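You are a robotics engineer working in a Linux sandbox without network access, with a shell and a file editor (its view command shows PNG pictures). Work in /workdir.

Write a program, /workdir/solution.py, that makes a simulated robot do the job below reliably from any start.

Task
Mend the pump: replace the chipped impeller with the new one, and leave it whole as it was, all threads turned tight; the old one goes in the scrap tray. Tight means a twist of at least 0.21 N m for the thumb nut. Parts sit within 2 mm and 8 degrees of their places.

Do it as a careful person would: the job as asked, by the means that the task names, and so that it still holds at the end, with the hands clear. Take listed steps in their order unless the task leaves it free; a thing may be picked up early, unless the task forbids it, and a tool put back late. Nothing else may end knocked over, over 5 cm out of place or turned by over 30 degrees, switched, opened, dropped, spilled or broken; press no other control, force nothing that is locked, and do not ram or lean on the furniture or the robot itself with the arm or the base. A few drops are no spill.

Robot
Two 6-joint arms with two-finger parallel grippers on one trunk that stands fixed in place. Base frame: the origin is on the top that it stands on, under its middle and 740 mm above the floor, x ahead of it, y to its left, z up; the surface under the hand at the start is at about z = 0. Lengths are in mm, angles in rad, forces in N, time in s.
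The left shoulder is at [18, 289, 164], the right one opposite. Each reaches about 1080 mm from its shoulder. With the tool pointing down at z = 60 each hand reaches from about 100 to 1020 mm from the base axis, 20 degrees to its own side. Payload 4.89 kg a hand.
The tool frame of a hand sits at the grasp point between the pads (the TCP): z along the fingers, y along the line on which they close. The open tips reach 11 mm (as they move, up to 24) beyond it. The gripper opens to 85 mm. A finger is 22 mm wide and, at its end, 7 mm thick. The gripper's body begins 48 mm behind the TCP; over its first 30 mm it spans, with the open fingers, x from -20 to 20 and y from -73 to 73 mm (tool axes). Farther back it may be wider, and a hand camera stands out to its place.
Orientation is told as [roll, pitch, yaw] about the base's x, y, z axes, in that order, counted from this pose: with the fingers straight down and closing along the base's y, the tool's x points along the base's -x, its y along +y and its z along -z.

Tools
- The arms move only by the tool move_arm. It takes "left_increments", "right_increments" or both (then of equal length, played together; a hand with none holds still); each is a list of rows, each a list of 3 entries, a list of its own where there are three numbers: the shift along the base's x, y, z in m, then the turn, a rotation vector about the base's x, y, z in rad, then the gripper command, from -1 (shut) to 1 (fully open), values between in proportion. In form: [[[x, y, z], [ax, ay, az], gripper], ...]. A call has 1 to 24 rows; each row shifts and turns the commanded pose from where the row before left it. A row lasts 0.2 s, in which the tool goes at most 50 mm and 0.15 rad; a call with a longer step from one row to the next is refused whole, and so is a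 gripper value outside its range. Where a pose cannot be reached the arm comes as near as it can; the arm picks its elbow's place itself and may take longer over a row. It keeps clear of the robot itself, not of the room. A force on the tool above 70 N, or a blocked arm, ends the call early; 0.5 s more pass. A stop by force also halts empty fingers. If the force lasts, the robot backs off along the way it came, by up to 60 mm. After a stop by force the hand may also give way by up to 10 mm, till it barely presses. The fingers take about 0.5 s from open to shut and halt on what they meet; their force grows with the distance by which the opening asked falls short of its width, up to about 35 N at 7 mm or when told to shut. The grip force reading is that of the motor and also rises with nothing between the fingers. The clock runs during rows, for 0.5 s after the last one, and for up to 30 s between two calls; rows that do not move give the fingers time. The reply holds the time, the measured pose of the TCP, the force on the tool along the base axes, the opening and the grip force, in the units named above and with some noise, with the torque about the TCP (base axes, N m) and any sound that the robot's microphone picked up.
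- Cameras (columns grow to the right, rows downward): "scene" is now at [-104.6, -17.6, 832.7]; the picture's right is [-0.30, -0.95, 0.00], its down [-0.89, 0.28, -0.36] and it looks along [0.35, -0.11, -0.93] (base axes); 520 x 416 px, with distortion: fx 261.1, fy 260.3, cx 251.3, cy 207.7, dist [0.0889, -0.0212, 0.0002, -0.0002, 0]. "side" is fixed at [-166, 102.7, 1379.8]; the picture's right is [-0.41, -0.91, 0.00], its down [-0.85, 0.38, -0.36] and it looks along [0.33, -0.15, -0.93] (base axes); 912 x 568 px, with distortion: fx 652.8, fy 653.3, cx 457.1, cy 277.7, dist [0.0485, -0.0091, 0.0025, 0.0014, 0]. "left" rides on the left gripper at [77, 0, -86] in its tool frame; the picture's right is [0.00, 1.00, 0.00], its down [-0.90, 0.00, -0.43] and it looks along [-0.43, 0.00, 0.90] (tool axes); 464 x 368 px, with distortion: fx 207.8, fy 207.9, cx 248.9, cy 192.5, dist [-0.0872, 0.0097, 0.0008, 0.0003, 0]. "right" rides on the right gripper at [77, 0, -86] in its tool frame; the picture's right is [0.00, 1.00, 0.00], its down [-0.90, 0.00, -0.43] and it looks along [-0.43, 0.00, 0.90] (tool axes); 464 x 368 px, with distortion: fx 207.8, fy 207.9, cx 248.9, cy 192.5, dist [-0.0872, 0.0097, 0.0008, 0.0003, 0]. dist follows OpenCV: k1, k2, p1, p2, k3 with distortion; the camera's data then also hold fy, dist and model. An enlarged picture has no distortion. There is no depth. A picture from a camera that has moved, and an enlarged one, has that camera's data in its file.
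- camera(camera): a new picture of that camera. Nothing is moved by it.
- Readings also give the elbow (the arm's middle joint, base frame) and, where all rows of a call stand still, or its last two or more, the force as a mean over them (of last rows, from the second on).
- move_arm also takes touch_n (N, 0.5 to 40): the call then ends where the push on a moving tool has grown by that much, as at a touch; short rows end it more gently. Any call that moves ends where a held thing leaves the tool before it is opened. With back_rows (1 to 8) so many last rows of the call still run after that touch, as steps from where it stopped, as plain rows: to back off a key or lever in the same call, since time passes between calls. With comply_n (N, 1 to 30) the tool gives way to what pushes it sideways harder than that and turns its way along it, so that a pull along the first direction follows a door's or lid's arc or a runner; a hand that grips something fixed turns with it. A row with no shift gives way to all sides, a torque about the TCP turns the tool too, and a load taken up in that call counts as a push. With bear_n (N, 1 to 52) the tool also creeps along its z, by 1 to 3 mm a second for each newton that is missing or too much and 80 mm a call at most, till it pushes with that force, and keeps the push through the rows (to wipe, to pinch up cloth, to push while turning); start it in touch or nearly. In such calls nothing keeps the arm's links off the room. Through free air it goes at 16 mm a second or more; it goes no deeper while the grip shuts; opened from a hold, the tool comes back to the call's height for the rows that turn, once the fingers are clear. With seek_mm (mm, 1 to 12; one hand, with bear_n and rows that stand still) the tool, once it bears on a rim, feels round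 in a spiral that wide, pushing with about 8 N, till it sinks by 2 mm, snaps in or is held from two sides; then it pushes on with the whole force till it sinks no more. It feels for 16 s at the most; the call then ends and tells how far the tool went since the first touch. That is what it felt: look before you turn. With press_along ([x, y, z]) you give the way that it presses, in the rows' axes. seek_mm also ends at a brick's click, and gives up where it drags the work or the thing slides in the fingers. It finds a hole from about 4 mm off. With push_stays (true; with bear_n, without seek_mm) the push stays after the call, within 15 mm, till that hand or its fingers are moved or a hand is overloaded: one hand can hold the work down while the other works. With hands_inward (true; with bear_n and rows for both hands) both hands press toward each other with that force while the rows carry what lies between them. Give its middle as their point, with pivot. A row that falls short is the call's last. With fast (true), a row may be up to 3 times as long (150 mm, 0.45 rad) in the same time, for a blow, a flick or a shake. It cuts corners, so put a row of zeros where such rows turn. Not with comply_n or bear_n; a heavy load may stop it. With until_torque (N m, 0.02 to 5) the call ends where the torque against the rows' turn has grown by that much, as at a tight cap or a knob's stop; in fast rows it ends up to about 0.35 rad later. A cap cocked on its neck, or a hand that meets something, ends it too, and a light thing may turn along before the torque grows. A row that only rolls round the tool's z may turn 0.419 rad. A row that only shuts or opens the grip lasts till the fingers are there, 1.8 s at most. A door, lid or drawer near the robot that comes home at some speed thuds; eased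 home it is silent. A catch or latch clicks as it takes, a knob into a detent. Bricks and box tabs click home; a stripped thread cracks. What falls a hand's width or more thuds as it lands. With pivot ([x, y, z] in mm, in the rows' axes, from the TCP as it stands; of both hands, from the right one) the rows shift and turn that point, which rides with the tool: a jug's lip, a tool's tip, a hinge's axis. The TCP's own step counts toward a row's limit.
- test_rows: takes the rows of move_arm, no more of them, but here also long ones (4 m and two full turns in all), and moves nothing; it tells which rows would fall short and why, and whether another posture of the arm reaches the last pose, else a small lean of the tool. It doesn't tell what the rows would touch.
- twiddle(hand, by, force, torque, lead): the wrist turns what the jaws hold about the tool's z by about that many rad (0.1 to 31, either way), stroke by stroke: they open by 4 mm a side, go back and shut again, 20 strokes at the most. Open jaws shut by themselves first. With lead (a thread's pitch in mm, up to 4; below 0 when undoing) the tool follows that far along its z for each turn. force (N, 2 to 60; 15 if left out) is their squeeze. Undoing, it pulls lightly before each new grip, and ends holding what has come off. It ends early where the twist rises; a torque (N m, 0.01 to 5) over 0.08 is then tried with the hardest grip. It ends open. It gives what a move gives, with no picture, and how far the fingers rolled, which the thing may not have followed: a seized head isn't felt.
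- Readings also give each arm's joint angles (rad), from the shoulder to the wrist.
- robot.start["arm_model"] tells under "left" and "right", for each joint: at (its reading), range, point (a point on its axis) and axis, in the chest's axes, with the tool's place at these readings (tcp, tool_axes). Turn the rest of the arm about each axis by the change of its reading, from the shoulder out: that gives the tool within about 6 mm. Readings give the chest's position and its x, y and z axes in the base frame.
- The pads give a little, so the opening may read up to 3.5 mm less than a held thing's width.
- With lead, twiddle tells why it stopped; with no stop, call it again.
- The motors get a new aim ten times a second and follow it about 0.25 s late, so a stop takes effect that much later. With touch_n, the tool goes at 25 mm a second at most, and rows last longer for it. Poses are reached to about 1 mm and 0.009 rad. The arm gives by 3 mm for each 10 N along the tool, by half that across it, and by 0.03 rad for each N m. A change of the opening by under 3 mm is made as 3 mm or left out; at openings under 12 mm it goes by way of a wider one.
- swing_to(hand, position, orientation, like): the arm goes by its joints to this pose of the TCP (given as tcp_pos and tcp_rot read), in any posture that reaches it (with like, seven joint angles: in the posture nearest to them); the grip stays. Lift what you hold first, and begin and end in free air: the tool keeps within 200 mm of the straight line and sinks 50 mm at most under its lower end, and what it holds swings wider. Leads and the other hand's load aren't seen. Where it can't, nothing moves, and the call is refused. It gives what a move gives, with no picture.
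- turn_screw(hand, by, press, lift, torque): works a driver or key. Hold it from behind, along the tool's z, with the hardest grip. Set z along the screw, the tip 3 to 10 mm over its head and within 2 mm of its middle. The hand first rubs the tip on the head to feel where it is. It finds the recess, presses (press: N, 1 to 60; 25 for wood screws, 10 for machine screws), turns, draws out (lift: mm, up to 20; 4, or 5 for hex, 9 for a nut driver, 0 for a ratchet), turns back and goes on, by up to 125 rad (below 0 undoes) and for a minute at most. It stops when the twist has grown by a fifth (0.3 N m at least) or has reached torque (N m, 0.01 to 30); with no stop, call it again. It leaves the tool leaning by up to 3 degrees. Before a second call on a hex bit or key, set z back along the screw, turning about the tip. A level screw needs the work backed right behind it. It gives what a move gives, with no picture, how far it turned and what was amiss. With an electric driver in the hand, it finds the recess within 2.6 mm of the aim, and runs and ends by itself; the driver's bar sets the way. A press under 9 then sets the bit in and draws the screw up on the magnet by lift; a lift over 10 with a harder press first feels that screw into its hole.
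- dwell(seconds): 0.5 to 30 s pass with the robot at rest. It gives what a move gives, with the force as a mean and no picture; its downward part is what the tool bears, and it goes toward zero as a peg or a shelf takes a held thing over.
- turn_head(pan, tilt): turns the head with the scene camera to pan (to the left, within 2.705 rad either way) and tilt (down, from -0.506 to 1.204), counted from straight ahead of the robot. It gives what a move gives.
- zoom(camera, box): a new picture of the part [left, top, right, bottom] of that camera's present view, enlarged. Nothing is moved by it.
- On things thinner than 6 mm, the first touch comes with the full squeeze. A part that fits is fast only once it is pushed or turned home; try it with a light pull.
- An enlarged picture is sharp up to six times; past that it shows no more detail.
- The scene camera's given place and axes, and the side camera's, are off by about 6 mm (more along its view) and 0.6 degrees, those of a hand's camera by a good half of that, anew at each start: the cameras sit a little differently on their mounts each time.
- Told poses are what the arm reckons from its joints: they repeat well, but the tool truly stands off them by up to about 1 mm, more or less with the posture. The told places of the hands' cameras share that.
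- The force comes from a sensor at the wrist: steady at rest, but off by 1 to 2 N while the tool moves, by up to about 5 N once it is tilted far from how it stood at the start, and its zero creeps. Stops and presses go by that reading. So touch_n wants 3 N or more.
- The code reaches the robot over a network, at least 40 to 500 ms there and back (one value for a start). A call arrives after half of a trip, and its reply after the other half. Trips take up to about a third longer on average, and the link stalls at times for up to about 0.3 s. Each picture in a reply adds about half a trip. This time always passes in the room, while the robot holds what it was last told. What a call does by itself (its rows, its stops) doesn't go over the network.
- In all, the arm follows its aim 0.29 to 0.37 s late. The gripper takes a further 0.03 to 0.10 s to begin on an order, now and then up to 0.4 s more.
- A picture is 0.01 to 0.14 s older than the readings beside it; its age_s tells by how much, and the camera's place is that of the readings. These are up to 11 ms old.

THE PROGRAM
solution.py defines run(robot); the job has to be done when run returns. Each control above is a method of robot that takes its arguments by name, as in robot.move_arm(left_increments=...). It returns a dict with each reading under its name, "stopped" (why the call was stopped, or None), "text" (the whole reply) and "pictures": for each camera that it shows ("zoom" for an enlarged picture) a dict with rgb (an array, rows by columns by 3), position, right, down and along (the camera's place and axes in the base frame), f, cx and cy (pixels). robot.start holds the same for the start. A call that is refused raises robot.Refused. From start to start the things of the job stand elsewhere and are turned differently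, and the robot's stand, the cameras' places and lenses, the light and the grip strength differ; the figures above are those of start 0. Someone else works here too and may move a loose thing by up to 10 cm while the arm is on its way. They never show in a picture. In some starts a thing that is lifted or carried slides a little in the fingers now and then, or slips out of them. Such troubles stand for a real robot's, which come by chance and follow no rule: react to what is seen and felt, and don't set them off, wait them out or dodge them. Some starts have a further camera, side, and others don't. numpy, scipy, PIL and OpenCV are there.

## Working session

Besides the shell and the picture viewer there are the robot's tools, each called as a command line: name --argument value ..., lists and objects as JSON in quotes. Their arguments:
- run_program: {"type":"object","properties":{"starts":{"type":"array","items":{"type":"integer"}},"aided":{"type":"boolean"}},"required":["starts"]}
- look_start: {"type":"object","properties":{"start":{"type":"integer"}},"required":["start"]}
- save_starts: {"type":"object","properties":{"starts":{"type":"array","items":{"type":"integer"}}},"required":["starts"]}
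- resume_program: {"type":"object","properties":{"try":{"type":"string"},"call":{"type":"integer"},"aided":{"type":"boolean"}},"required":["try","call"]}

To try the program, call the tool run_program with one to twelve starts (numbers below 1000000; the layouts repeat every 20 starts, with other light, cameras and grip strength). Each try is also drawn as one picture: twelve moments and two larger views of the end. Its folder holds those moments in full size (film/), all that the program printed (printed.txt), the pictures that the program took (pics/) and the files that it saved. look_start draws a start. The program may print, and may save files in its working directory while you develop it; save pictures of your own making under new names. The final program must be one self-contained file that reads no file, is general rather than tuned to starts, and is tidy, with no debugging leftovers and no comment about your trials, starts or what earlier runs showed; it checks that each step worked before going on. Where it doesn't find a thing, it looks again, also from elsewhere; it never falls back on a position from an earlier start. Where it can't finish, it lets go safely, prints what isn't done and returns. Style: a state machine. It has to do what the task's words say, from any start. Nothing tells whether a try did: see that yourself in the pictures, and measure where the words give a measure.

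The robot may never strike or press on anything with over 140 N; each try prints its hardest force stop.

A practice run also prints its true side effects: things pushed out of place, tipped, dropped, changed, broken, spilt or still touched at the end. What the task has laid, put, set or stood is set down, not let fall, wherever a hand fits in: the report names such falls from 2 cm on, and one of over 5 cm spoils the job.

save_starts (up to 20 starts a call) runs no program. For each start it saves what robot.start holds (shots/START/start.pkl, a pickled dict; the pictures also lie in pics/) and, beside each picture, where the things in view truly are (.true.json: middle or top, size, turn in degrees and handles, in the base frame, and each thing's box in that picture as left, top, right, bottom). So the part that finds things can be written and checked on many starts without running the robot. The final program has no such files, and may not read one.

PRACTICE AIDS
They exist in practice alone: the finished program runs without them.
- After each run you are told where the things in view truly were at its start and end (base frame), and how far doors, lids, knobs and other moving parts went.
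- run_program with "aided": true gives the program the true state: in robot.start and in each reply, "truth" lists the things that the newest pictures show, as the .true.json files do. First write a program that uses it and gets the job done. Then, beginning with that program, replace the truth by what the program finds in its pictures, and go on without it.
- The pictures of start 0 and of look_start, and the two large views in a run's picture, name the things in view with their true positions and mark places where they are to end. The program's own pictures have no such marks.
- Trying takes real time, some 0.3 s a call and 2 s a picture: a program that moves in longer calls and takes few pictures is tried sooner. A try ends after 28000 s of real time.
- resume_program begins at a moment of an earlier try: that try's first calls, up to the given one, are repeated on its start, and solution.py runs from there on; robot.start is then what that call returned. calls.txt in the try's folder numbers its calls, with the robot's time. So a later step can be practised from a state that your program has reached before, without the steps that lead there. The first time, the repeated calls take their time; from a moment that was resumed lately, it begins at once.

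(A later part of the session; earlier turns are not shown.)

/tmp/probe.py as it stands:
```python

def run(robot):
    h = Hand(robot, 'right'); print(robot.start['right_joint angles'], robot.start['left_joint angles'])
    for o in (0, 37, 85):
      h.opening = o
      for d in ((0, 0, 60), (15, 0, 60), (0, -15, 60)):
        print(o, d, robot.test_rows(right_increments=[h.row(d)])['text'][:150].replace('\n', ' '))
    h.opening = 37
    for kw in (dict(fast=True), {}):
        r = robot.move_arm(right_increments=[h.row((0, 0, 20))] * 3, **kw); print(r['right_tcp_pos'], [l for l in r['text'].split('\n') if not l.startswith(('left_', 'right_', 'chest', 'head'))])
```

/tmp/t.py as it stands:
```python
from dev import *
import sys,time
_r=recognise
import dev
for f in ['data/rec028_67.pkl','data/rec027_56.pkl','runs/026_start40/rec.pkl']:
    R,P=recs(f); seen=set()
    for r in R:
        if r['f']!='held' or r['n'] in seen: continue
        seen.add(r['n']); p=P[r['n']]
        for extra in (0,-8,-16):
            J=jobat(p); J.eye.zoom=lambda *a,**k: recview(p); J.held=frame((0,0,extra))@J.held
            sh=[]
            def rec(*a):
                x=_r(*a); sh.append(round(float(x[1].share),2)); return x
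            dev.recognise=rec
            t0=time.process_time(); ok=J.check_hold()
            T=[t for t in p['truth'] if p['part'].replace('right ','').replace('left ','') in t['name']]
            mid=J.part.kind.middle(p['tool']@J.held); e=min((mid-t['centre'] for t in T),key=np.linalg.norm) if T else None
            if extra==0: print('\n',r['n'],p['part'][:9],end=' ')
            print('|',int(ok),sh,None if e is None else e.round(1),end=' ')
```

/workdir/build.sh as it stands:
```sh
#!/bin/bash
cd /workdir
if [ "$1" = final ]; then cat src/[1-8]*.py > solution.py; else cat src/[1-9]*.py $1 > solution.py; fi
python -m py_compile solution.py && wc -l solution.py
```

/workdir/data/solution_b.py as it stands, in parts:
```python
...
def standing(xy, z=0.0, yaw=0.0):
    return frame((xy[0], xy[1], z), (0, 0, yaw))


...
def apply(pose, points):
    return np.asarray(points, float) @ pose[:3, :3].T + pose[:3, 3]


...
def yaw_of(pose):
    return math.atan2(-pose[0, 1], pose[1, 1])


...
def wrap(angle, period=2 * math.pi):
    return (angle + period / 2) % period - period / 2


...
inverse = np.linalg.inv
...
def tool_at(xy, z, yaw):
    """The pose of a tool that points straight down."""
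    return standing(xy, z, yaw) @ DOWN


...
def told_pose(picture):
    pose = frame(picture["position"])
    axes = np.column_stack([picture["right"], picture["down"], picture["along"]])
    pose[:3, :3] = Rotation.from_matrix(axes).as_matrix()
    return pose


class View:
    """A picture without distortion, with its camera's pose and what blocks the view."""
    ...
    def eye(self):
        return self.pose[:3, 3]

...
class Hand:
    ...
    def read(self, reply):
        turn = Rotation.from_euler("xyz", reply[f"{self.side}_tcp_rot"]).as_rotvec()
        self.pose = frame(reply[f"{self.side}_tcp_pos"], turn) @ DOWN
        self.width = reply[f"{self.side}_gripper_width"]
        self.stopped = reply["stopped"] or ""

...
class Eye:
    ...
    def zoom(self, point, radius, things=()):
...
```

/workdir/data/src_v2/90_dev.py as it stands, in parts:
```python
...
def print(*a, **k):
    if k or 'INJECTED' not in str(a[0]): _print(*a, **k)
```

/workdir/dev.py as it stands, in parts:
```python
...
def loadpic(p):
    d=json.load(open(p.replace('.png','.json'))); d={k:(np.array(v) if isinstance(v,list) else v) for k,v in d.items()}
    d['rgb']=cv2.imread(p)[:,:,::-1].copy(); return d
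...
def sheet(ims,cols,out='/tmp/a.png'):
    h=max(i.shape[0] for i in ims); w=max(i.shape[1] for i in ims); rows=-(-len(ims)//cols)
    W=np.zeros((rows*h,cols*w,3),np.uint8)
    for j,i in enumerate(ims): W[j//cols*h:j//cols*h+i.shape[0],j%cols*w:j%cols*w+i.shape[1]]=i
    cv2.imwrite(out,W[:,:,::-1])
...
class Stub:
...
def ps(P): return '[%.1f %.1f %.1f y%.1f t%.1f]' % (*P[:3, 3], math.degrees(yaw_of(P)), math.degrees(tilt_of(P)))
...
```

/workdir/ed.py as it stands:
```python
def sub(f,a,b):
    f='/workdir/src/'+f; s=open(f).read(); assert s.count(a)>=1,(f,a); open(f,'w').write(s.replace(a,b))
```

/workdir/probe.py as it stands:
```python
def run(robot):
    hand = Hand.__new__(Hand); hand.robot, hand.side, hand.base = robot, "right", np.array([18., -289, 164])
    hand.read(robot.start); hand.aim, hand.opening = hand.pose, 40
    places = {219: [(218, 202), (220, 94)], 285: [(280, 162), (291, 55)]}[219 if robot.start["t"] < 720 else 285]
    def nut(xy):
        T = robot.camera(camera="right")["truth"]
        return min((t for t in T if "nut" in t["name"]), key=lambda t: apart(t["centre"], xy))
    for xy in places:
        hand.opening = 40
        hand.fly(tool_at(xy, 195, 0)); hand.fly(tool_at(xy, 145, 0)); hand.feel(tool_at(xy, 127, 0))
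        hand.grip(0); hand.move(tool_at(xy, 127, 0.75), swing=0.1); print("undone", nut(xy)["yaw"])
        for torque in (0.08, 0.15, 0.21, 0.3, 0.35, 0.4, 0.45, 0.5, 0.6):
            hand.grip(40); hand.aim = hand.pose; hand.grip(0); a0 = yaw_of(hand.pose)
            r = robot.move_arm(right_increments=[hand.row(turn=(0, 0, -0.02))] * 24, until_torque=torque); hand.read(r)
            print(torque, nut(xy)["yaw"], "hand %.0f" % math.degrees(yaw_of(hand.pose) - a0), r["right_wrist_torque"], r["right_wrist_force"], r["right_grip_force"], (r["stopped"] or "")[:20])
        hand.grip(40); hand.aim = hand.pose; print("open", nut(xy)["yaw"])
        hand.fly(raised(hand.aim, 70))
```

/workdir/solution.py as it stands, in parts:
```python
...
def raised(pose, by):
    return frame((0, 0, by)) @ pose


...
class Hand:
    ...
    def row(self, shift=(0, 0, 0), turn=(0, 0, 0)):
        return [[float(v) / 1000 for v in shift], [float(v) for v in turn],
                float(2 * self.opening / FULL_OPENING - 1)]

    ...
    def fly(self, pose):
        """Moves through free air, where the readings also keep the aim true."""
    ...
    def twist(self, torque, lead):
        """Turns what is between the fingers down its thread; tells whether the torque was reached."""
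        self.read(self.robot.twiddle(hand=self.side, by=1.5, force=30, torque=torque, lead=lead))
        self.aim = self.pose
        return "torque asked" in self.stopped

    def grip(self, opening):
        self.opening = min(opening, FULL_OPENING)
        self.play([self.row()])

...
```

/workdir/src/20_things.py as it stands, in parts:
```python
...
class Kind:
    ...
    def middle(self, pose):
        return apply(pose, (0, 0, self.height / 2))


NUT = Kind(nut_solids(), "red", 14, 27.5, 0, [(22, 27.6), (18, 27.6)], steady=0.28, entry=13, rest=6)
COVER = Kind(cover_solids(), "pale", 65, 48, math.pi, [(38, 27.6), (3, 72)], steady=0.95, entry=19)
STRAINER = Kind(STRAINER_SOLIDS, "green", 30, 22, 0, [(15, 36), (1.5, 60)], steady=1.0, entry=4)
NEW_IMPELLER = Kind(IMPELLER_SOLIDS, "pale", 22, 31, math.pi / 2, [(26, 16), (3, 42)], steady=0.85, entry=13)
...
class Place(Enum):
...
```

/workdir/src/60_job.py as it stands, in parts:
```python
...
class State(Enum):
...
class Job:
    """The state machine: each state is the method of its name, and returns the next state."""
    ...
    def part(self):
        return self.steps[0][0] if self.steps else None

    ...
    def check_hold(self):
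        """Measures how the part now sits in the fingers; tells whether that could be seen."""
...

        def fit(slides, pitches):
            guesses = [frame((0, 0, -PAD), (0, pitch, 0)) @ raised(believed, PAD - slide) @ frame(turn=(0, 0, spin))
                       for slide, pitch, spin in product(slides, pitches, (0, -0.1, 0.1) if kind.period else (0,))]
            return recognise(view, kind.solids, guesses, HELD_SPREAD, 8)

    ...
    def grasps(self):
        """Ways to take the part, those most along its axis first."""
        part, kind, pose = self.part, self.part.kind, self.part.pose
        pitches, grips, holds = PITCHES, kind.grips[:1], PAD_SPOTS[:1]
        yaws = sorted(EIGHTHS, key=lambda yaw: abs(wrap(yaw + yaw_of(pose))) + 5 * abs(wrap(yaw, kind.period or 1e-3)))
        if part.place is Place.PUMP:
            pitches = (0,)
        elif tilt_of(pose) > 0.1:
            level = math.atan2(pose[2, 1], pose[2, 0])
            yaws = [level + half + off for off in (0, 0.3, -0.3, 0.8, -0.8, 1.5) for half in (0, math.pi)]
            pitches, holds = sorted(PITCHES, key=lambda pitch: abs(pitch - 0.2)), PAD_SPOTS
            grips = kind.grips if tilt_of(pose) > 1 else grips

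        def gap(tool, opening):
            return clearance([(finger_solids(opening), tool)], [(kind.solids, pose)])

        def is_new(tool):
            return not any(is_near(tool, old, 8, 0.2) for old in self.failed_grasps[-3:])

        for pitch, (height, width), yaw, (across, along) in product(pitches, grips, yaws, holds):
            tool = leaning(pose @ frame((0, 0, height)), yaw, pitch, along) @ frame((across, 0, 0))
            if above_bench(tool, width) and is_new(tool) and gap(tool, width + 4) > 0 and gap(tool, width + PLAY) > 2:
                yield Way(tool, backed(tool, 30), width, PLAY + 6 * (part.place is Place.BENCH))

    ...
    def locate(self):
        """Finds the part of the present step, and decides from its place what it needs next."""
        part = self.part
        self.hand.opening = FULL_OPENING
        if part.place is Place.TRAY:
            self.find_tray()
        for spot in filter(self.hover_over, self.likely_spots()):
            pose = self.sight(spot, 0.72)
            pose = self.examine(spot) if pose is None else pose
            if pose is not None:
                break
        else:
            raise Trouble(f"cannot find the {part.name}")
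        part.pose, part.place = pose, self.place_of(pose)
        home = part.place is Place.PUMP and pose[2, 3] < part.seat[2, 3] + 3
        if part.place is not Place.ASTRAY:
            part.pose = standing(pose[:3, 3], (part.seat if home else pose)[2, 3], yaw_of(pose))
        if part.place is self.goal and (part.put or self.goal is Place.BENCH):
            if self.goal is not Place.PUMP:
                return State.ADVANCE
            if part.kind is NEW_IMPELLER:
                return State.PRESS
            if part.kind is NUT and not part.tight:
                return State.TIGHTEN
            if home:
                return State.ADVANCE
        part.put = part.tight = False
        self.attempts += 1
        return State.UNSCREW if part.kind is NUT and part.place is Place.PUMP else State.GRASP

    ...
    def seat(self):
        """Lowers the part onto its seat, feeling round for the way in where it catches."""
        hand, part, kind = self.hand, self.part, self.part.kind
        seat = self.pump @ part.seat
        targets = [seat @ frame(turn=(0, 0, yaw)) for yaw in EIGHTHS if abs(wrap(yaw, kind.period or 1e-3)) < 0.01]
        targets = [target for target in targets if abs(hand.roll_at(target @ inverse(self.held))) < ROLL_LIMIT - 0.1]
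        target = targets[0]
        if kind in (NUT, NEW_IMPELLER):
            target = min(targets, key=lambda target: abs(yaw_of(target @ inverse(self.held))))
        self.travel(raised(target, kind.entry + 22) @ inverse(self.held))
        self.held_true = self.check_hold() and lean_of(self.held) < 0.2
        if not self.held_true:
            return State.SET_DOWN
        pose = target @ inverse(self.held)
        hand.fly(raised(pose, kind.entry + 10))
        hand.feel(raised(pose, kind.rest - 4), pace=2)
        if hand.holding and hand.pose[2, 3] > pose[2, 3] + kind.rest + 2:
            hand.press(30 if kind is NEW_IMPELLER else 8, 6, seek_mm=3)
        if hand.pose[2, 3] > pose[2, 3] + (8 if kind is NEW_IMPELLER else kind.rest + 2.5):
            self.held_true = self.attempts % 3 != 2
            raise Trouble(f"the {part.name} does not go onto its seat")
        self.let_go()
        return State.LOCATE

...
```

run_program --starts '[210,211,212,213,214,215,216,217,218,219,220,221]'

```text
start 210: the program ran to its end; ended at 733 s after 444 calls; force stops 0; side effects: none; picture: runs/037_start210/film.png
truly, at the start (base frame, mm): new impeller middle [414.0, 246.0, 16.0], turned -83.0 degrees; pump cover middle [291.0, 124.0, 108.0], turned -94.0 degrees; thumb nut middle [295.0, 178.0, 104.0], turned -94.0 degrees; thumb nut middle [288.0, 70.0, 104.0], turned -94.0 degrees; chipped impeller middle [291.0, 124.0, 80.0], turned -94.0 degrees; pump scrap top [287.0, -161.0, 4.0], turned -101.0 degrees; pump leaflet middle [594.0, 145.0, 133.0], turned -89.0 degrees; scrap tray middle [287.0, -161.0, 14.0], turned -101.0 degrees
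truly, at the end (base frame, mm): new impeller middle [292.0, 124.0, 80.0], turned -94.0 degrees; pump cover middle [292.0, 124.0, 108.0], turned -94.0 degrees; thumb nut middle [295.0, 178.0, 104.0], turned 153.0 degrees; thumb nut middle [288.0, 70.0, 104.0], turned 130.0 degrees; chipped impeller middle [290.0, -162.0, 20.0], turned -90.0 degrees; pump scrap top [287.0, -161.0, 4.0], turned -101.0 degrees; scrap tray middle [287.0, -161.0, 14.0], turned -101.0 degrees

start 211: the program ran to its end; ended at 704 s after 440 calls; force stops 0; side effects: none; picture: runs/037_start211/film.png
truly, at the start (base frame, mm): new impeller middle [234.0, 354.0, 16.0], turned -87.0 degrees; fluff strainer middle [230.0, 150.0, 91.0], turned -88.0 degrees; pump cover middle [230.0, 150.0, 108.0], turned -88.0 degrees; thumb nut middle [228.0, 204.0, 104.0], turned -88.0 degrees; thumb nut middle [232.0, 96.0, 104.0], turned -88.0 degrees; chipped impeller middle [230.0, 150.0, 80.0], turned -88.0 degrees; pump scrap top [360.0, 159.0, 4.0], turned 74.0 degrees; pump leaflet middle [546.0, 215.0, 133.0], turned -89.0 degrees; scrap tray middle [360.0, 159.0, 14.0], turned 74.0 degrees
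truly, at the end (base frame, mm): new impeller middle [230.0, 150.0, 80.0], turned 2.0 degrees; pump cover middle [230.0, 150.0, 108.0], turned -88.0 degrees; thumb nut middle [228.0, 204.0, 104.0], turned 150.0 degrees; thumb nut middle [232.0, 96.0, 104.0], turned 153.0 degrees; chipped impeller middle [363.0, 156.0, 20.0], turned -90.0 degrees; pump scrap top [360.0, 159.0, 4.0], turned 74.0 degrees; scrap tray middle [360.0, 159.0, 14.0], turned 74.0 degrees

start 212: the program ran to its end; ended at 678 s after 443 calls; force stops 0; side effects: none; picture: runs/037_start212/film.png
truly, at the start (base frame, mm): new impeller middle [394.0, 32.0, 16.0], turned 109.0 degrees; pump cover middle [281.0, -24.0, 108.0], turned -91.0 degrees; thumb nut middle [282.0, 30.0, 104.0], turned -91.0 degrees; thumb nut middle [279.0, -78.0, 104.0], turned -91.0 degrees; chipped impeller middle [281.0, -24.0, 80.0], turned -91.0 degrees; pump scrap top [442.0, -322.0, 4.0], turned -128.0 degrees; pump leaflet middle [573.0, 0.0, 133.0], turned -102.0 degrees; scrap tray middle [442.0, -322.0, 14.0], turned -128.0 degrees
truly, at the end (base frame, mm): new impeller middle [281.0, -24.0, 80.0], turned 89.0 degrees; pump cover middle [281.0, -24.0, 108.0], turned -92.0 degrees; thumb nut middle [282.0, 30.0, 104.0], turned 161.0 degrees; thumb nut middle [279.0, -78.0, 104.0], turned 163.0 degrees; chipped impeller middle [442.0, -320.0, 20.0], turned -79.0 degrees; pump scrap top [442.0, -322.0, 4.0], turned -128.0 degrees; pump leaflet middle [573.0, 0.0, 133.0], turned -102.0 degrees

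start 213: the program ran to its end; ended at 783 s after 442 calls; force stops 0; side effects: none; picture: runs/037_start213/film.png
truly, at the start (base frame, mm): new impeller middle [144.0, 254.0, 16.0], turned 80.0 degrees; pump cover middle [169.0, 65.0, 108.0], turned -87.0 degrees; thumb nut middle [166.0, 119.0, 104.0], turned -87.0 degrees; thumb nut middle [172.0, 11.0, 104.0], turned -87.0 degrees; chipped impeller middle [169.0, 65.0, 80.0], turned -87.0 degrees; pump scrap top [188.0, -130.0, 4.0], turned -76.0 degrees; pump leaflet middle [484.0, 80.0, 133.0], turned -90.0 degrees
truly, at the end (base frame, mm): new impeller middle [169.0, 65.0, 79.0], turned 93.0 degrees; pump cover middle [169.0, 65.0, 108.0], turned -87.0 degrees; thumb nut middle [166.0, 119.0, 104.0], turned 144.0 degrees; thumb nut middle [172.0, 11.0, 104.0], turned 154.0 degrees; chipped impeller middle [199.0, -117.0, 20.0], turned 180.0 degrees; pump scrap top [188.0, -130.0, 4.0], turned -76.0 degrees; pump leaflet middle [484.0, 80.0, 133.0], turned -90.0 degrees; scrap tray middle [188.0, -130.0, 14.0], turned -76.0 degrees

start 214: the program ran to its end; ended at 692 s after 442 calls; force stops 0; side effects: none; picture: runs/037_start214/film.png
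truly, at the start (base frame, mm): new impeller middle [315.0, 86.0, 16.0], turned -112.0 degrees; pump cover middle [213.0, 2.0, 108.0], turned -85.0 degrees; thumb nut middle [209.0, 56.0, 104.0], turned -85.0 degrees; thumb nut middle [218.0, -52.0, 104.0], turned -85.0 degrees; chipped impeller middle [213.0, 2.0, 80.0], turned -85.0 degrees; pump scrap top [201.0, -180.0, 4.0], turned -71.0 degrees; pump leaflet middle [524.0, -41.0, 133.0], turned -75.0 degrees
truly, at the end (base frame, mm): new impeller middle [213.0, 2.0, 80.0], turned -85.0 degrees; pump cover middle [214.0, 2.0, 108.0], turned -85.0 degrees; thumb nut middle [209.0, 56.0, 104.0], turned 176.0 degrees; thumb nut middle [218.0, -52.0, 104.0], turned -153.0 degrees; chipped impeller middle [204.0, -185.0, 20.0], turned -135.0 degrees; pump scrap top [201.0, -180.0, 4.0], turned -71.0 degrees; pump leaflet middle [524.0, -41.0, 133.0], turned -75.0 degrees; scrap tray middle [201.0, -180.0, 14.0], turned -71.0 degrees

start 215: the program ran to its end; ended at 728 s after 523 calls; force stops 0; side effects: none; picture: runs/037_start215/film.png
truly, at the start (base frame, mm): new impeller middle [255.0, -36.0, 16.0], turned 61.0 degrees; pump cover middle [291.0, 125.0, 108.0], turned -88.0 degrees; thumb nut middle [289.0, 178.0, 104.0], turned -88.0 degrees; thumb nut middle [293.0, 71.0, 104.0], turned -88.0 degrees; chipped impeller middle [291.0, 125.0, 80.0], turned -88.0 degrees; pump scrap top [242.0, -191.0, 4.0], turned -97.0 degrees; pump leaflet middle [554.0, 146.0, 133.0], turned -85.0 degrees; scrap tray middle [242.0, -191.0, 14.0], turned -97.0 degrees
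truly, at the end (base frame, mm): new impeller middle [291.0, 125.0, 80.0], turned 92.0 degrees; pump cover middle [291.0, 125.0, 108.0], turned -88.0 degrees; thumb nut middle [289.0, 178.0, 104.0], turned 150.0 degrees; thumb nut middle [293.0, 71.0, 104.0], turned -163.0 degrees; chipped impeller middle [247.0, -194.0, 20.0], turned -90.0 degrees; pump scrap top [242.0, -191.0, 4.0], turned -97.0 degrees; pump leaflet middle [554.0, 146.0, 133.0], turned -85.0 degrees
GRASP: the right thumb nut is no longer where it was

start 216: the program ran to its end; ended at 714 s after 454 calls; force stops 0; side effects: none; picture: runs/037_start216/film.png
truly, at the start (base frame, mm): new impeller middle [87.0, 44.0, 16.0], turned 52.0 degrees; fluff strainer middle [209.0, 26.0, 91.0], turned -86.0 degrees; pump cover middle [209.0, 26.0, 108.0], turned -86.0 degrees; thumb nut middle [205.0, 80.0, 104.0], turned -86.0 degrees; thumb nut middle [212.0, -28.0, 104.0], turned -86.0 degrees; pump scrap top [143.0, -196.0, 4.0], turned -73.0 degrees; pump leaflet middle [477.0, 20.0, 133.0], turned -92.0 degrees
truly, at the end (base frame, mm): new impeller middle [209.0, 26.0, 80.0], turned -176.0 degrees; fluff strainer middle [209.0, 26.0, 91.0], turned -86.0 degrees; pump cover middle [209.0, 26.0, 108.0], turned -86.0 degrees; thumb nut middle [205.0, 80.0, 104.0], turned 157.0 degrees; thumb nut middle [212.0, -28.0, 104.0], turned 155.0 degrees; chipped impeller middle [159.0, -189.0, 20.0], turned -135.0 degrees; pump scrap top [143.0, -196.0, 4.0], turned -73.0 degrees; pump leaflet middle [477.0, 20.0, 133.0], turned -92.0 degrees

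start 217: the program ran to its end; ended at 774 s after 438 calls; force stops 0; side effects: none; picture: runs/037_start217/film.png
truly, at the start (base frame, mm): new impeller middle [117.0, 264.0, 16.0], turned -66.0 degrees; fluff strainer middle [168.0, 96.0, 91.0], turned -92.0 degrees; pump cover middle [168.0, 96.0, 108.0], turned -92.0 degrees; thumb nut middle [170.0, 150.0, 104.0], turned -92.0 degrees; thumb nut middle [166.0, 42.0, 104.0], turned -92.0 degrees; chipped impeller middle [168.0, 96.0, 80.0], turned -92.0 degrees; pump scrap top [174.0, -114.0, 4.0], turned -85.0 degrees; pump leaflet middle [432.0, -25.0, 133.0], turned -87.0 degrees
truly, at the end (base frame, mm): new impeller middle [169.0, 96.0, 79.0], turned 178.0 degrees; pump cover middle [168.0, 96.0, 108.0], turned -92.0 degrees; thumb nut middle [170.0, 150.0, 104.0], turned 138.0 degrees; thumb nut middle [166.0, 42.0, 104.0], turned 135.0 degrees; chipped impeller middle [187.0, -107.0, 20.0], turned -180.0 degrees; pump scrap top [174.0, -114.0, 4.0], turned -85.0 degrees; pump leaflet middle [432.0, -25.0, 133.0], turned -87.0 degrees; scrap tray middle [174.0, -114.0, 14.0], turned -85.0 degrees

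start 218: the program ran to its end; ended at 635 s after 439 calls; force stops 0; side effects: none; picture: runs/037_start218/film.png
truly, at the start (base frame, mm): new impeller middle [350.0, 103.0, 16.0], turned 123.0 degrees; pump cover middle [235.0, 94.0, 108.0], turned -95.0 degrees; thumb nut middle [239.0, 148.0, 104.0], turned -95.0 degrees; thumb nut middle [231.0, 40.0, 104.0], turned -95.0 degrees; chipped impeller middle [235.0, 94.0, 80.0], turned -95.0 degrees; pump scrap top [297.0, -162.0, 4.0], turned -55.0 degrees; pump leaflet middle [555.0, -26.0, 133.0], turned -95.0 degrees; scrap tray middle [297.0, -162.0, 14.0], turned -55.0 degrees
truly, at the end (base frame, mm): new impeller middle [235.0, 94.0, 79.0], turned 86.0 degrees; pump cover middle [235.0, 94.0, 108.0], turned -95.0 degrees; thumb nut middle [239.0, 148.0, 104.0], turned 147.0 degrees; thumb nut middle [231.0, 40.0, 104.0], turned 133.0 degrees; chipped impeller middle [297.0, -162.0, 20.0], turned -90.0 degrees; pump scrap top [297.0, -162.0, 4.0], turned -55.0 degrees; pump leaflet middle [555.0, -26.0, 133.0], turned -95.0 degrees; scrap tray middle [297.0, -162.0, 14.0], turned -55.0 degrees

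start 219: the program ran to its end; ended at 711 s after 472 calls; force stops 0; side effects: none; picture: runs/037_start219/film.png
truly, at the start (base frame, mm): new impeller middle [432.0, -31.0, 16.0], turned -130.0 degrees; fluff strainer middle [320.0, 35.0, 91.0], turned -95.0 degrees; pump cover middle [320.0, 35.0, 108.0], turned -95.0 degrees; thumb nut middle [324.0, 89.0, 104.0], turned -95.0 degrees; thumb nut middle [315.0, -19.0, 104.0], turned -95.0 degrees; chipped impeller middle [320.0, 35.0, 80.0], turned -95.0 degrees; pump scrap top [222.0, -226.0, 4.0], turned -62.0 degrees; pump leaflet middle [647.0, -64.0, 133.0], turned -97.0 degrees
truly, at the end (base frame, mm): new impeller middle [320.0, 36.0, 80.0], turned -95.0 degrees; fluff strainer middle [320.0, 35.0, 91.0], turned -95.0 degrees; pump cover middle [320.0, 36.0, 108.0], turned -95.0 degrees; thumb nut middle [324.0, 89.0, 104.0], turned 147.0 degrees; thumb nut middle [315.0, -19.0, 104.0], turned 151.0 degrees; chipped impeller middle [222.0, -231.0, 20.0], turned -90.0 degrees; pump scrap top [222.0, -226.0, 4.0], turned -62.0 degrees
GRASP: the cover is no longer where it was

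start 220: the program ran to its end; ended at 840 s after 451 calls; force stops 0; side effects: none; picture: runs/037_start220/film.png
truly, at the start (base frame, mm): new impeller middle [125.0, 156.0, 16.0], turned -28.0 degrees; pump cover middle [261.0, 27.0, 108.0], turned -85.0 degrees; thumb nut middle [256.0, 80.0, 104.0], turned -85.0 degrees; thumb nut middle [266.0, -27.0, 104.0], turned -85.0 degrees; chipped impeller middle [261.0, 27.0, 80.0], turned -85.0 degrees; pump scrap top [268.0, -287.0, 4.0], turned -120.0 degrees; pump leaflet middle [513.0, 126.0, 133.0], turned -76.0 degrees
truly, at the end (base frame, mm): new impeller middle [262.0, 27.0, 80.0], turned 5.0 degrees; pump cover middle [262.0, 27.0, 108.0], turned -85.0 degrees; thumb nut middle [256.0, 80.0, 104.0], turned 168.0 degrees; thumb nut middle [266.0, -27.0, 104.0], turned 163.0 degrees; chipped impeller middle [267.0, -289.0, 20.0], turned -90.0 degrees; pump scrap top [268.0, -287.0, 4.0], turned -120.0 degrees; pump leaflet middle [513.0, 126.0, 133.0], turned -76.0 degrees
SET_DOWN: the cover has shifted in the fingers

start 221: the program ran to its end; ended at 901 s after 479 calls; force stops 0; side effects: none; picture: runs/037_start221/film.png
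truly, at the start (base frame, mm): new impeller middle [174.0, 191.0, 16.0], turned -177.0 degrees; pump cover middle [239.0, 47.0, 108.0], turned -86.0 degrees; thumb nut middle [235.0, 101.0, 104.0], turned -86.0 degrees; thumb nut middle [243.0, -7.0, 104.0], turned -86.0 degrees; chipped impeller middle [239.0, 47.0, 80.0], turned -86.0 degrees; pump scrap top [176.0, -125.0, 4.0], turned -6.0 degrees; pump leaflet middle [540.0, 15.0, 133.0], turned -98.0 degrees
truly, at the end (base frame, mm): new impeller middle [239.0, 47.0, 79.0], turned 178.0 degrees; pump cover middle [239.0, 47.0, 108.0], turned -86.0 degrees; thumb nut middle [235.0, 101.0, 104.0], turned 149.0 degrees; thumb nut middle [243.0, -7.0, 104.0], turned 168.0 degrees; chipped impeller middle [179.0, -105.0, 20.0], turned -45.0 degrees; pump scrap top [177.0, -125.0, 4.0], turned -6.0 degrees; pump leaflet middle [540.0, 15.0, 133.0], turned -98.0 degrees; scrap tray middle [177.0, -125.0, 14.0], turned -6.0 degrees
GRASP: the new impeller is no longer where it was
SEAT: the new impeller does not go onto its seat
```

```bash
cd /workdir; ls runs/037_start221/pics | grep png | tr '\n' ' '; echo; awk '$1>=255 && $1<=310' runs/037_start221/calls.txt | awk '{printf "%s:%s:%s ",$1,$2,substr($4,1,4)}'; python - <<'E'
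import glob,json
for f in sorted(glob.glob('/workdir/runs/037_start221/pics/*zoom.json')):
    d=json.load(open(f)); print(f[-13:-10],[round(v) for v in d['position']],end='; ')
E
```

```text
000_left.png 000_right.png 000_scene.png 000_side.png 008_right.png 014_zoom.png 021_zoom.png 028_zoom.png 033_right.png 037_right.png 041_right.png 046_zoom.png 051_zoom.png 104_zoom.png 114_zoom.png 118_zoom.png 165_zoom.png 173_zoom.png 177_zoom.png 191_zoom.png 199_zoom.png 203_zoom.png 217_zoom.png 225_zoom.png 229_zoom.png 242_right.png 247_zoom.png 256_zoom.png 260_zoom.png 265_zoom.png 273_zoom.png 274_zoom.png 278_zoom.png 281_right.png 285_right.png 288_right.png 292_zoom.png 297_zoom.png 307_zoom.png 317_zoom.png 328_zoom.png 341_zoom.png 345_zoom.png 355_zoom.png 364_zoom.png 369_zoom.png 373_zoom.png 382_zoom.png 392_zoom.png 396_zoom.png 401_zoom.png 411_zoom.png 420_zoom.png 463_zoom.png 467_zoom.png 471_zoom.png 480_zoom.png 489_zoom.png 531_zoom.png 
255:462.1:move 256:462.7:zoom 257:464.6:move 258:467.1:move 259:468.6:move 260:471.4:move 261:471.9:test 262:473.8:move 263:476.1:move 264:477.9:move 265:478.4:zoom 266:480.2:move 267:482.8:move 268:490.5:move 269:493.2:move 270:493.7:test 271:495.4:move 272:496.9:move 273:498.7:move 274:499.2:zoom 275:501.0:move 276:503.6:move 277:511.5:move 278:513.0:move 279:513.5:test 280:515.4:move 281:515.9:test 282:516.4:test 283:518.3:move 284:518.7:zoom 285:520.9:move 286:521.4:test 287:523.4:move 288:525.0:move 289:528.5:move 290:532.0:move 291:532.5:test 292:534.2:move 293:535.7:move 294:536.2:test 295:536.8:test 296:539.0:move 297:539.5:zoom 298:540.3:test 299:540.9:test 300:543.0:move 301:543.5:zoom 302:545.3:move 303:547.8:move 304:550.0:move 305:552.8:move 306:553.3:test 307:555.4:move 308:557.7:move 309:559.4:move 310:559.8:zoom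 014 [314, 55, 261]; 021 [245, -26, 261]; 028 [163, 43, 261]; 046 [96, 182, 280]; 051 [168, -7, 280]; 104 [174, 103, 178]; 114 [46, 51, 280]; 118 [159, 101, 281]; 165 [195, 201, 178]; 173 [195, 201, 281]; 177 [163, 48, 281]; 191 [220, 326, 194]; 199 [219, 325, 281]; 203 [163, 47, 280]; 217 [268, -99, 170]; 225 [268, -99, 280]; 229 [162, 48, 281]; 247 [134, -151, 196]; 256 [77, -5, 259]; 260 [98, 191, 280]; 265 [98, 187, 156]; 273 [119, 138, 281]; 274 [119, 138, 281]; 278 [174, 266, 281]; 292 [155, 200, 280]; 297 [135, 254, 156]; 307 [164, 40, 226]; 317 [163, 37, 224]; 328 [187, 101, 281]; 341 [268, -99, 281]; 345 [269, -100, 146]; 355 [163, 41, 222]; 364 [163, 47, 281]; 369 [219, 324, 280]; 373 [219, 325, 168]; 382 [163, 41, 265]; 392 [163, 48, 280]; 396 [45, 50, 281]; 401 [176, 103, 152]; 411 [167, -13, 248]; 420 [167, -7, 280]; 463 [167, -6, 280]; 467 [194, 201, 280]; 471 [194, 202, 153]; 480 [158, 96, 248]; 489 [159, 102, 281]; 531 [158, 102, 280]; 
```

```bash
cd /workdir && python - <<'E'
from dev import *
ims=[cv2.resize(cv2.imread(f'runs/037_start221/pics/{n}_zoom.png')[:,:,::-1],(400,317)) for n in ('229','297','307','317','328','531')]
sheet(ims,3)
E
grep -h -A1 "bear_n': 30" runs/0[23]*/log.txt | grep bear_n | sed -E 's/.*touch: (\[[^]]*\]).*\(right hand\): (.{0,30}).*/\2/' | sort | uniq -c | cut -c1-200
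python - <<'E'
import glob,re,numpy as np
out=[]
for f in sorted(glob.glob('/workdir/runs/0[23]*/log.txt')):
    st='';cal=0
    for l in open(f):
        if not l.startswith((' ','!')): st=l
        if l.startswith('  CAL'): cal=float(re.search(r' y(\S+)',l)[1])
        if l.startswith('  SEE') and st.startswith('LOCATE new impeller PUMP PUMP'):
            m=re.search(r' y(\S+) t.*\] y(\S+) t',l)
            if m: out.append((round((float(m[1])-cal+45)%90-45,1),round((float(m[2])-cal+45)%90-45)))
print(out)
E
```

```text
     38 it sank and bears again, or is
[(1.1, 1), (0.3, 0), (0.4, 1), (0.0, 0), (0.2, 0), (0.3, 1), (0.2, 1), (0.2, 1), (0.2, 0), (0.7, 1), (-1.5, 0), (0.0, 0), (0.2, 0), (0.0, 0), (0.1, 0), (0.0, 0), (0.3, 1), (-0.1, 0), (0.3, 0), (0.0, 0), (0.0, 0), (0.2, 0), (-0.3, 0), (0.1, 0), (-0.1, 0), (0.2, 0), (0.1, 0), (-0.4, 0), (0.0, 0), (0.3, 0), (0.0, 0), (0.5, 0), (0.0, 0), (0.3, 0), (0.3, 1), (0.1, 0), (0.2, 0), (0.4, 1)]
```

View /tmp/a.png

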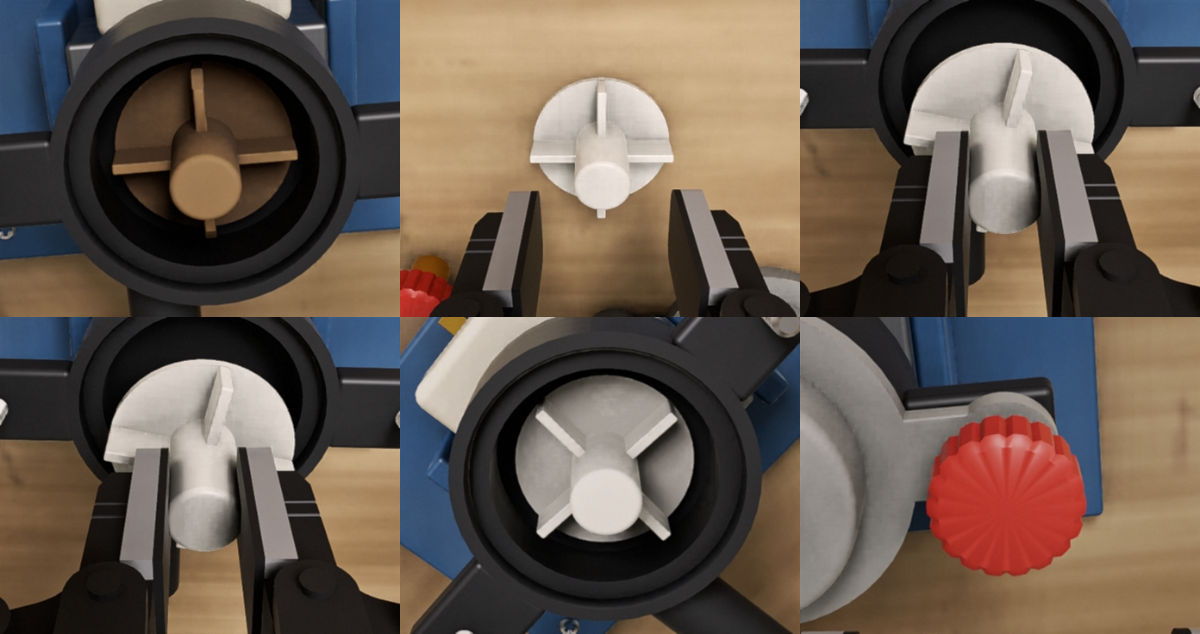

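```bash
cd /workdir && cat > /tmp/e.py <<'E'
from ed import sub
J='60_job.py'
sub(J,"""        def fit(slides, pitches):
""","""        def fit(slides, pitches):
            spins = np.linspace(-0.4, 0.4, 9) if kind.period else [0]
""")
sub(J,"product(slides, pitches, (0, -0.1, 0.1) if kind.period else (0,))]","product(slides, pitches, spins)]")
sub(J,"""        home = part.place is Place.PUMP and pose[2, 3] < part.seat[2, 3] + 3
        if part.place is not Place.ASTRAY:
            part.pose = standing(pose[:3, 3], (part.seat if home else pose)[2, 3], yaw_of(pose))
""","""        down = part.place is Place.PUMP and pose[2, 3] < part.seat[2, 3] + 3
        square = abs(part.kind.off_square(yaw_of(pose) - yaw_of(self.pump))) < 0.1
        if part.place is not Place.ASTRAY:
            part.pose = standing(pose[:3, 3], (part.seat if down else pose)[2, 3], yaw_of(pose))
""")
sub(J,"""            if part.kind is NEW_IMPELLER:
                return State.PRESS
""","""            if part.kind is NEW_IMPELLER and square:
                return State.PRESS
""")
sub(J,"            if home:\n","            if down and square:\n")
sub(J,"5 * abs(wrap(yaw, kind.period or 1e-3))","5 * abs(kind.off_square(yaw))")
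sub(J,"if abs(wrap(yaw, kind.period or 1e-3)) < 0.01]","if abs(kind.off_square(yaw)) < 0.01]")
s=open('src/'+J).read()
import re
s=s.replace("abs(kind.off_square(yaw))","kind.off_square(yaw)").replace("abs(part.kind.off_square(yaw_of(pose) - yaw_of(self.pump)))","part.kind.off_square(yaw_of(pose) - yaw_of(self.pump))")
open('src/'+J,'w').write(s)
sub('20_things.py',"""        return apply(pose, (0, 0, self.height / 2))
""",'''        return apply(pose, (0, 0, self.height / 2))

    def off_square(self, yaw):
        """How far a turn is from one after which it looks the same."""
        return abs(wrap(yaw, self.period)) if self.period else 0
''')
E
export PYTHONPATH=.:$PYTHONPATH; python /tmp/e.py && cat > /tmp/t2.py <<'E'
from dev import *
import dev,time
_r=recognise
for n in ('307','317'):
    J=Job(Stub(1)); pic=loadpic(f'runs/037_start221/pics/{n}_zoom.png')
    J.steps=[(J.parts[-1],Place.PUMP)]; J.hand.pose=told_pose(pic)@inverse(J.eye.mount); J.hand.width=16; J.held=tool_at((0,0),41,0)
    J.eye.zoom=lambda *a,**k: View(pic)
    def rec(*a):
        t0=time.process_time(); x=_r(*a); print(n,len(a[2]),ps(x[0]),round(x[1].share,2),round(time.process_time()-t0,1)); return x
    dev.recognise=rec; J.check_hold()
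E
python /tmp/t2.py; python /tmp/t.py | tr -s ' ' | grep -v "thu\|strainer"
```

```text
307 9 [-1.6 4.0 -41.4 y-12.9 t0.8] 0.81 0.3
307 81 [-1.6 4.0 -41.4 y-12.9 t0.8] 0.81 0.6
317 9 [-1.9 4.0 -41.2 y-13.1 t1.4] 0.83 0.3
317 81 [-2.0 4.0 -41.1 y-13.1 t1.3] 0.83 0.5

 156 cover | 1 [0.91] [ 0. 0. -0.7] | 1 [0.41, 0.91] [ 0. 0. -0.7] | 1 [0.34, 0.91] [ 0. 0. -0.7] 
 208 chipped i | 1 [0.92] [-0.2 0.2 -0.3] | 1 [0.92, 0.92] [-0.1 0.2 -0.4] | 1 [0.57, 0.92] [-0.1 0.2 -0.5] 
 236 new impel | 1 [0.87] [-0.9 0.2 0.6] | 1 [0.87, 0.87] [-0.8 0.2 0.5] | 1 [0.65, 0.87] [-0.9 0.2 0.7] 
 298 cover | 1 [0.42, 0.89] [-0.9 0.4 -0.4] | 1 [0.35, 0.89] [-0.9 0.4 -0.5] | 0 [0.31, 0.43, 0.36] [-1.1 0.5 30.2] 
 359 cover | 1 [0.91] [-0.2 -0.3 0. ] | 1 [0.46, 0.91] [-0.2 -0.3 0. ] | 1 [0.36, 0.91] [-0.2 -0.3 0. ] 
 156 cover | 1 [0.88] [-0. -0.4 -0.5] | 1 [0.41, 0.88] [-0.1 -0.4 -0.5] | 1 [0.31, 0.88] [-0. -0.4 -0.5] 
 215 chipped i | 1 [0.82] [-0.8 1.3 -0.8] | 1 [0.76, 0.86] [-1.5 1.9 -1.7] | 1 [0.58, 0.87] [-1.3 1.8 -1.4] 
 246 new impel | 1 [0.82] [-0. 0.2 0.3] | 1 [0.86, 0.87] [-0.8 0.2 1.4] | 1 [0.6, 0.85] [-0.9 0.2 1.4] 
 316 cover | 1 [0.87] [-0.2 -0.3 -0.7] | 1 [0.48, 0.87] [-0.2 -0.3 -0.7] | 1 [0.37, 0.87] [-0.2 -0.3 -0.7] 
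 353 cover | 1 [0.64, 0.68, 0.66] [-0.1 -0.8 -0. ] | 1 [0.43, 0.68, 0.66] [-0.2 -0.8 0.1] | 1 [0.34, 0.68, 0.43] [-0.2 -0.8 0.2] 
 362 cover | 1 [0.65, 0.65, 0.63] [-2.8 -1.2 -0.1] | 1 [0.41, 0.66, 0.63] [-2.6 -1.2 0. ] | 1 [0.36, 0.65, 0.47] [-2.7 -1.2 -0. ] 
 156 cover | 1 [0.88] [ 0.1 -0.3 -0.4] | 1 [0.42, 0.88] [ 0.1 -0.3 -0.4] | 1 [0.35, 0.88] [ 0.1 -0.3 -0.4] 
 208 chipped i | 1 [0.9, 0.92] [ 0.8 -0.5 -1.1] | 1 [0.58, 0.92] [ 0.8 -0.5 -1.2] | 1 [0.4, 0.92] [ 0.6 -0.5 -0.7] 
 219 chipped i | 1 [0.93] [ 0.7 0.4 -0.4] | 1 [0.83, 0.93] [ 0.6 0.4 -0.3] | 1 [0.56, 0.93] [ 0.7 0.4 -0.3] 
 250 new impel | 1 [0.83] [-0.7 0.2 1.2] | 1 [0.86, 0.84] [-0.3 0.2 0.5] | 1 [0.63, 0.84] [-0.2 0.2 0.4] 
 320 cover | 1 [0.9] [ 0.5 0.4 -0.1] | 1 [0.4, 0.9] [ 0.5 0.4 -0.1] | 1 [0.37, 0.9] [ 0.5 0.4 -0.1] 
```

```bash
cd /workdir && python - <<'E'
s=open('probe.py').read()
a=s.index("    places = "); b=s.index("    def nut(")
s=s[:a]+"    places = [(209, 56), (218, -52)]\n"+s[b:]
a=s.index("        hand.grip(0); hand.move"); b=s.index("        hand.fly(raised(hand.aim, 70))")
s=s[:a]+'''        print("as left", nut(xy)["yaw"]); hand.grip(0); out = []
        for k in range(16):
            r = robot.move_arm(right_increments=[hand.row(turn=(0, 0, 0.012 if k < 6 else 0.12))] + [hand.row()] * 2)
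            out.append("%.0f:%.2f" % (math.degrees(r["right_tcp_rot"][2]), r["right_wrist_torque"][2]))
        print("undo deg:torque", *out, "now", nut(xy)["yaw"]); hand.grip(40); hand.aim = hand.pose
        for _ in range(2): hand.twist(1.2, 1); print("slip limit", nut(xy)["yaw"])
'''+s[b:]
open('probe.py','w').write(s)
E
cat src/[1-8]*.py probe.py > solution.py
```

```text
(no output)
```

resume_program --try "037_start214" --call 442 --aided true

```text
start 214: the program ran to its end; ended at 803 s after 56 calls; force stops 0; side effects: none; picture: runs/038_start214/film.png
truly, at the start (base frame, mm): new impeller middle [315.0, 86.0, 16.0], turned -112.0 degrees; pump cover middle [213.0, 2.0, 108.0], turned -85.0 degrees; thumb nut middle [209.0, 56.0, 104.0], turned -85.0 degrees; thumb nut middle [218.0, -52.0, 104.0], turned -85.0 degrees; chipped impeller middle [213.0, 2.0, 80.0], turned -85.0 degrees; pump scrap top [201.0, -180.0, 4.0], turned -71.0 degrees; pump leaflet middle [524.0, -41.0, 133.0], turned -75.0 degrees
truly, at the end (base frame, mm): new impeller middle [213.0, 2.0, 80.0], turned -85.0 degrees; pump cover middle [214.0, 2.0, 108.0], turned -85.0 degrees; thumb nut middle [209.0, 56.0, 104.0], turned 155.0 degrees; thumb nut middle [218.0, -52.0, 104.0], turned -150.0 degrees; chipped impeller middle [204.0, -185.0, 20.0], turned -135.0 degrees; pump scrap top [201.0, -180.0, 4.0], turned -71.0 degrees; scrap tray middle [201.0, -180.0, 14.0], turned -71.0 degrees; pump leaflet middle [524.0, -41.0, 133.0], turned -75.0 degrees
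as left 176.0
undo deg:torque 0:-0.09 1:-0.20 1:-0.20 2:-0.19 3:-0.19 4:-0.20 11:-0.22 18:-0.11 25:-0.10 32:-0.08 38:-0.02 45:0.03 52:0.00 59:-0.01 66:0.01 73:-0.01 now -113.0
slip limit 157.0
slip limit 155.0
as left -153.0
undo deg:torque 0:-0.05 1:-0.26 1:-0.27 2:-0.47 3:-0.10 3:-0.23 10:-0.13 17:-0.33 24:-0.43 31:-0.16 38:-0.05 45:-0.34 52:0.15 59:0.12 66:-0.09 73:0.01 now -100.0
slip limit -148.0
slip limit -150.0
```

```bash
cd /workdir && ./build.sh final && cp solution.py data/solution_c.py && awk 'length>120' solution.py; sed -n '/    def check_hold/,/    # --- Handling/p;/    def locate/,/    def grasp(/p' solution.py
```

```text
1533 solution.py
    def check_hold(self):
        """Measures how the part now sits in the fingers; tells whether that could be seen."""
        kind, believed = self.part.kind, DOWN @ self.held
        view = self.eye.zoom(apply(self.hand.pose @ self.held, (0, 0, 15)), kind.radius + 12)
        view.pose, view.blockers = DOWN @ inverse(self.hand.pose) @ view.pose, [(finger_solids(self.hand.width), DOWN)]

        def fit(slides, pitches):
            spins = np.linspace(-0.4, 0.4, 9) if kind.period else [0]
            guesses = [frame((0, 0, -PAD), (0, pitch, 0)) @ raised(believed, PAD - slide) @ frame(turn=(0, 0, spin))
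                       for slide, pitch, spin in product(slides, pitches, spins)]
            return recognise(view, kind.solids, guesses, HELD_SPREAD, 8)

        pose, proof = fit([0], [0])
        if proof.share < 0.75 or not is_near(pose, believed, 3, math.pi):
            pose, proof = fit(range(-6, MOST_SLIDE + 1, 3), [0])
        if proof.share < 0.75:
            tipped, tipped_proof = fit([0, MOST_SLIDE / 2], [-0.3, -0.15, 0.15, 0.3])
            if tipped_proof.share > proof.share + 0.05:
                pose, proof = tipped, tipped_proof
        if proof.share < 0.5:
            return False
        if not kind.period:
            pose = pose @ frame(turn=(0, 0, turn_of(inverse(pose) @ believed)[2]))
        points = wireframe(kind.solids)
        moved = np.linalg.norm(view.pixels(apply(pose, points)) - view.pixels(apply(believed, points)), axis=1)
        if kind.period or moved.mean() > 0.6 * view.scale(believed[:3, 3]):
            self.held = inverse(DOWN) @ pose
        return True

    # --- Handling -----------------------------------------------------------
    def locate(self):
        """Finds the part of the present step, and decides from its place what it needs next."""
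        part = self.part
        self.hand.opening = FULL_OPENING
        if part.place is Place.TRAY:
            self.find_tray()
        for spot in filter(self.hover_over, self.likely_spots()):
            pose = self.sight(spot, 0.72)
            pose = self.examine(spot) if pose is None else pose
            if pose is not None:
                break
        else:
            raise Trouble(f"cannot find the {part.name}")
        part.pose, part.place = pose, self.place_of(pose)
        down = part.place is Place.PUMP and pose[2, 3] < part.seat[2, 3] + 3
        square = part.kind.off_square(yaw_of(pose) - yaw_of(self.pump)) < 0.1
        if part.place is not Place.ASTRAY:
            part.pose = standing(pose[:3, 3], (part.seat if down else pose)[2, 3], yaw_of(pose))
        if part.place is self.goal and (part.put or self.goal is Place.BENCH):
            if self.goal is not Place.PUMP:
                return State.ADVANCE
            if part.kind is NEW_IMPELLER and square:
                return State.PRESS
            if part.kind is NUT and not part.tight:
                return State.TIGHTEN
            if down and square:
                return State.ADVANCE
        part.put = part.tight = False
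        self.attempts += 1
        return State.UNSCREW if part.kind is NUT and part.place is Place.PUMP else State.GRASP

    def grasp(self):
```

```bash
cd /workdir && ls && wc -l src/* && cat build.sh && cat ed.py
```

```text
__pycache__
build.sh
data
dev.py
ed.py
inj.py
inj0.py
mk.sh
mont.py
odd.py
pics
probe.py
runs
shots
solution.py
src
start0
xlib.py
  243 src/10_geometry.py
  129 src/20_things.py
  163 src/30_vision.py
  150 src/32_finding.py
  142 src/40_hand.py
   24 src/50_eye.py
  682 src/60_job.py
   94 src/90_dev.py
 1627 total
#!/bin/bash
cd /workdir
if [ "$1" = final ]; then cat src/[1-8]*.py > solution.py; else cat src/[1-9]*.py $1 > solution.py; fi
python -m py_compile solution.py && wc -l solution.py
def sub(f,a,b):
    f='/workdir/src/'+f; s=open(f).read(); assert s.count(a)>=1,(f,a); open(f,'w').write(s.replace(a,b))
```

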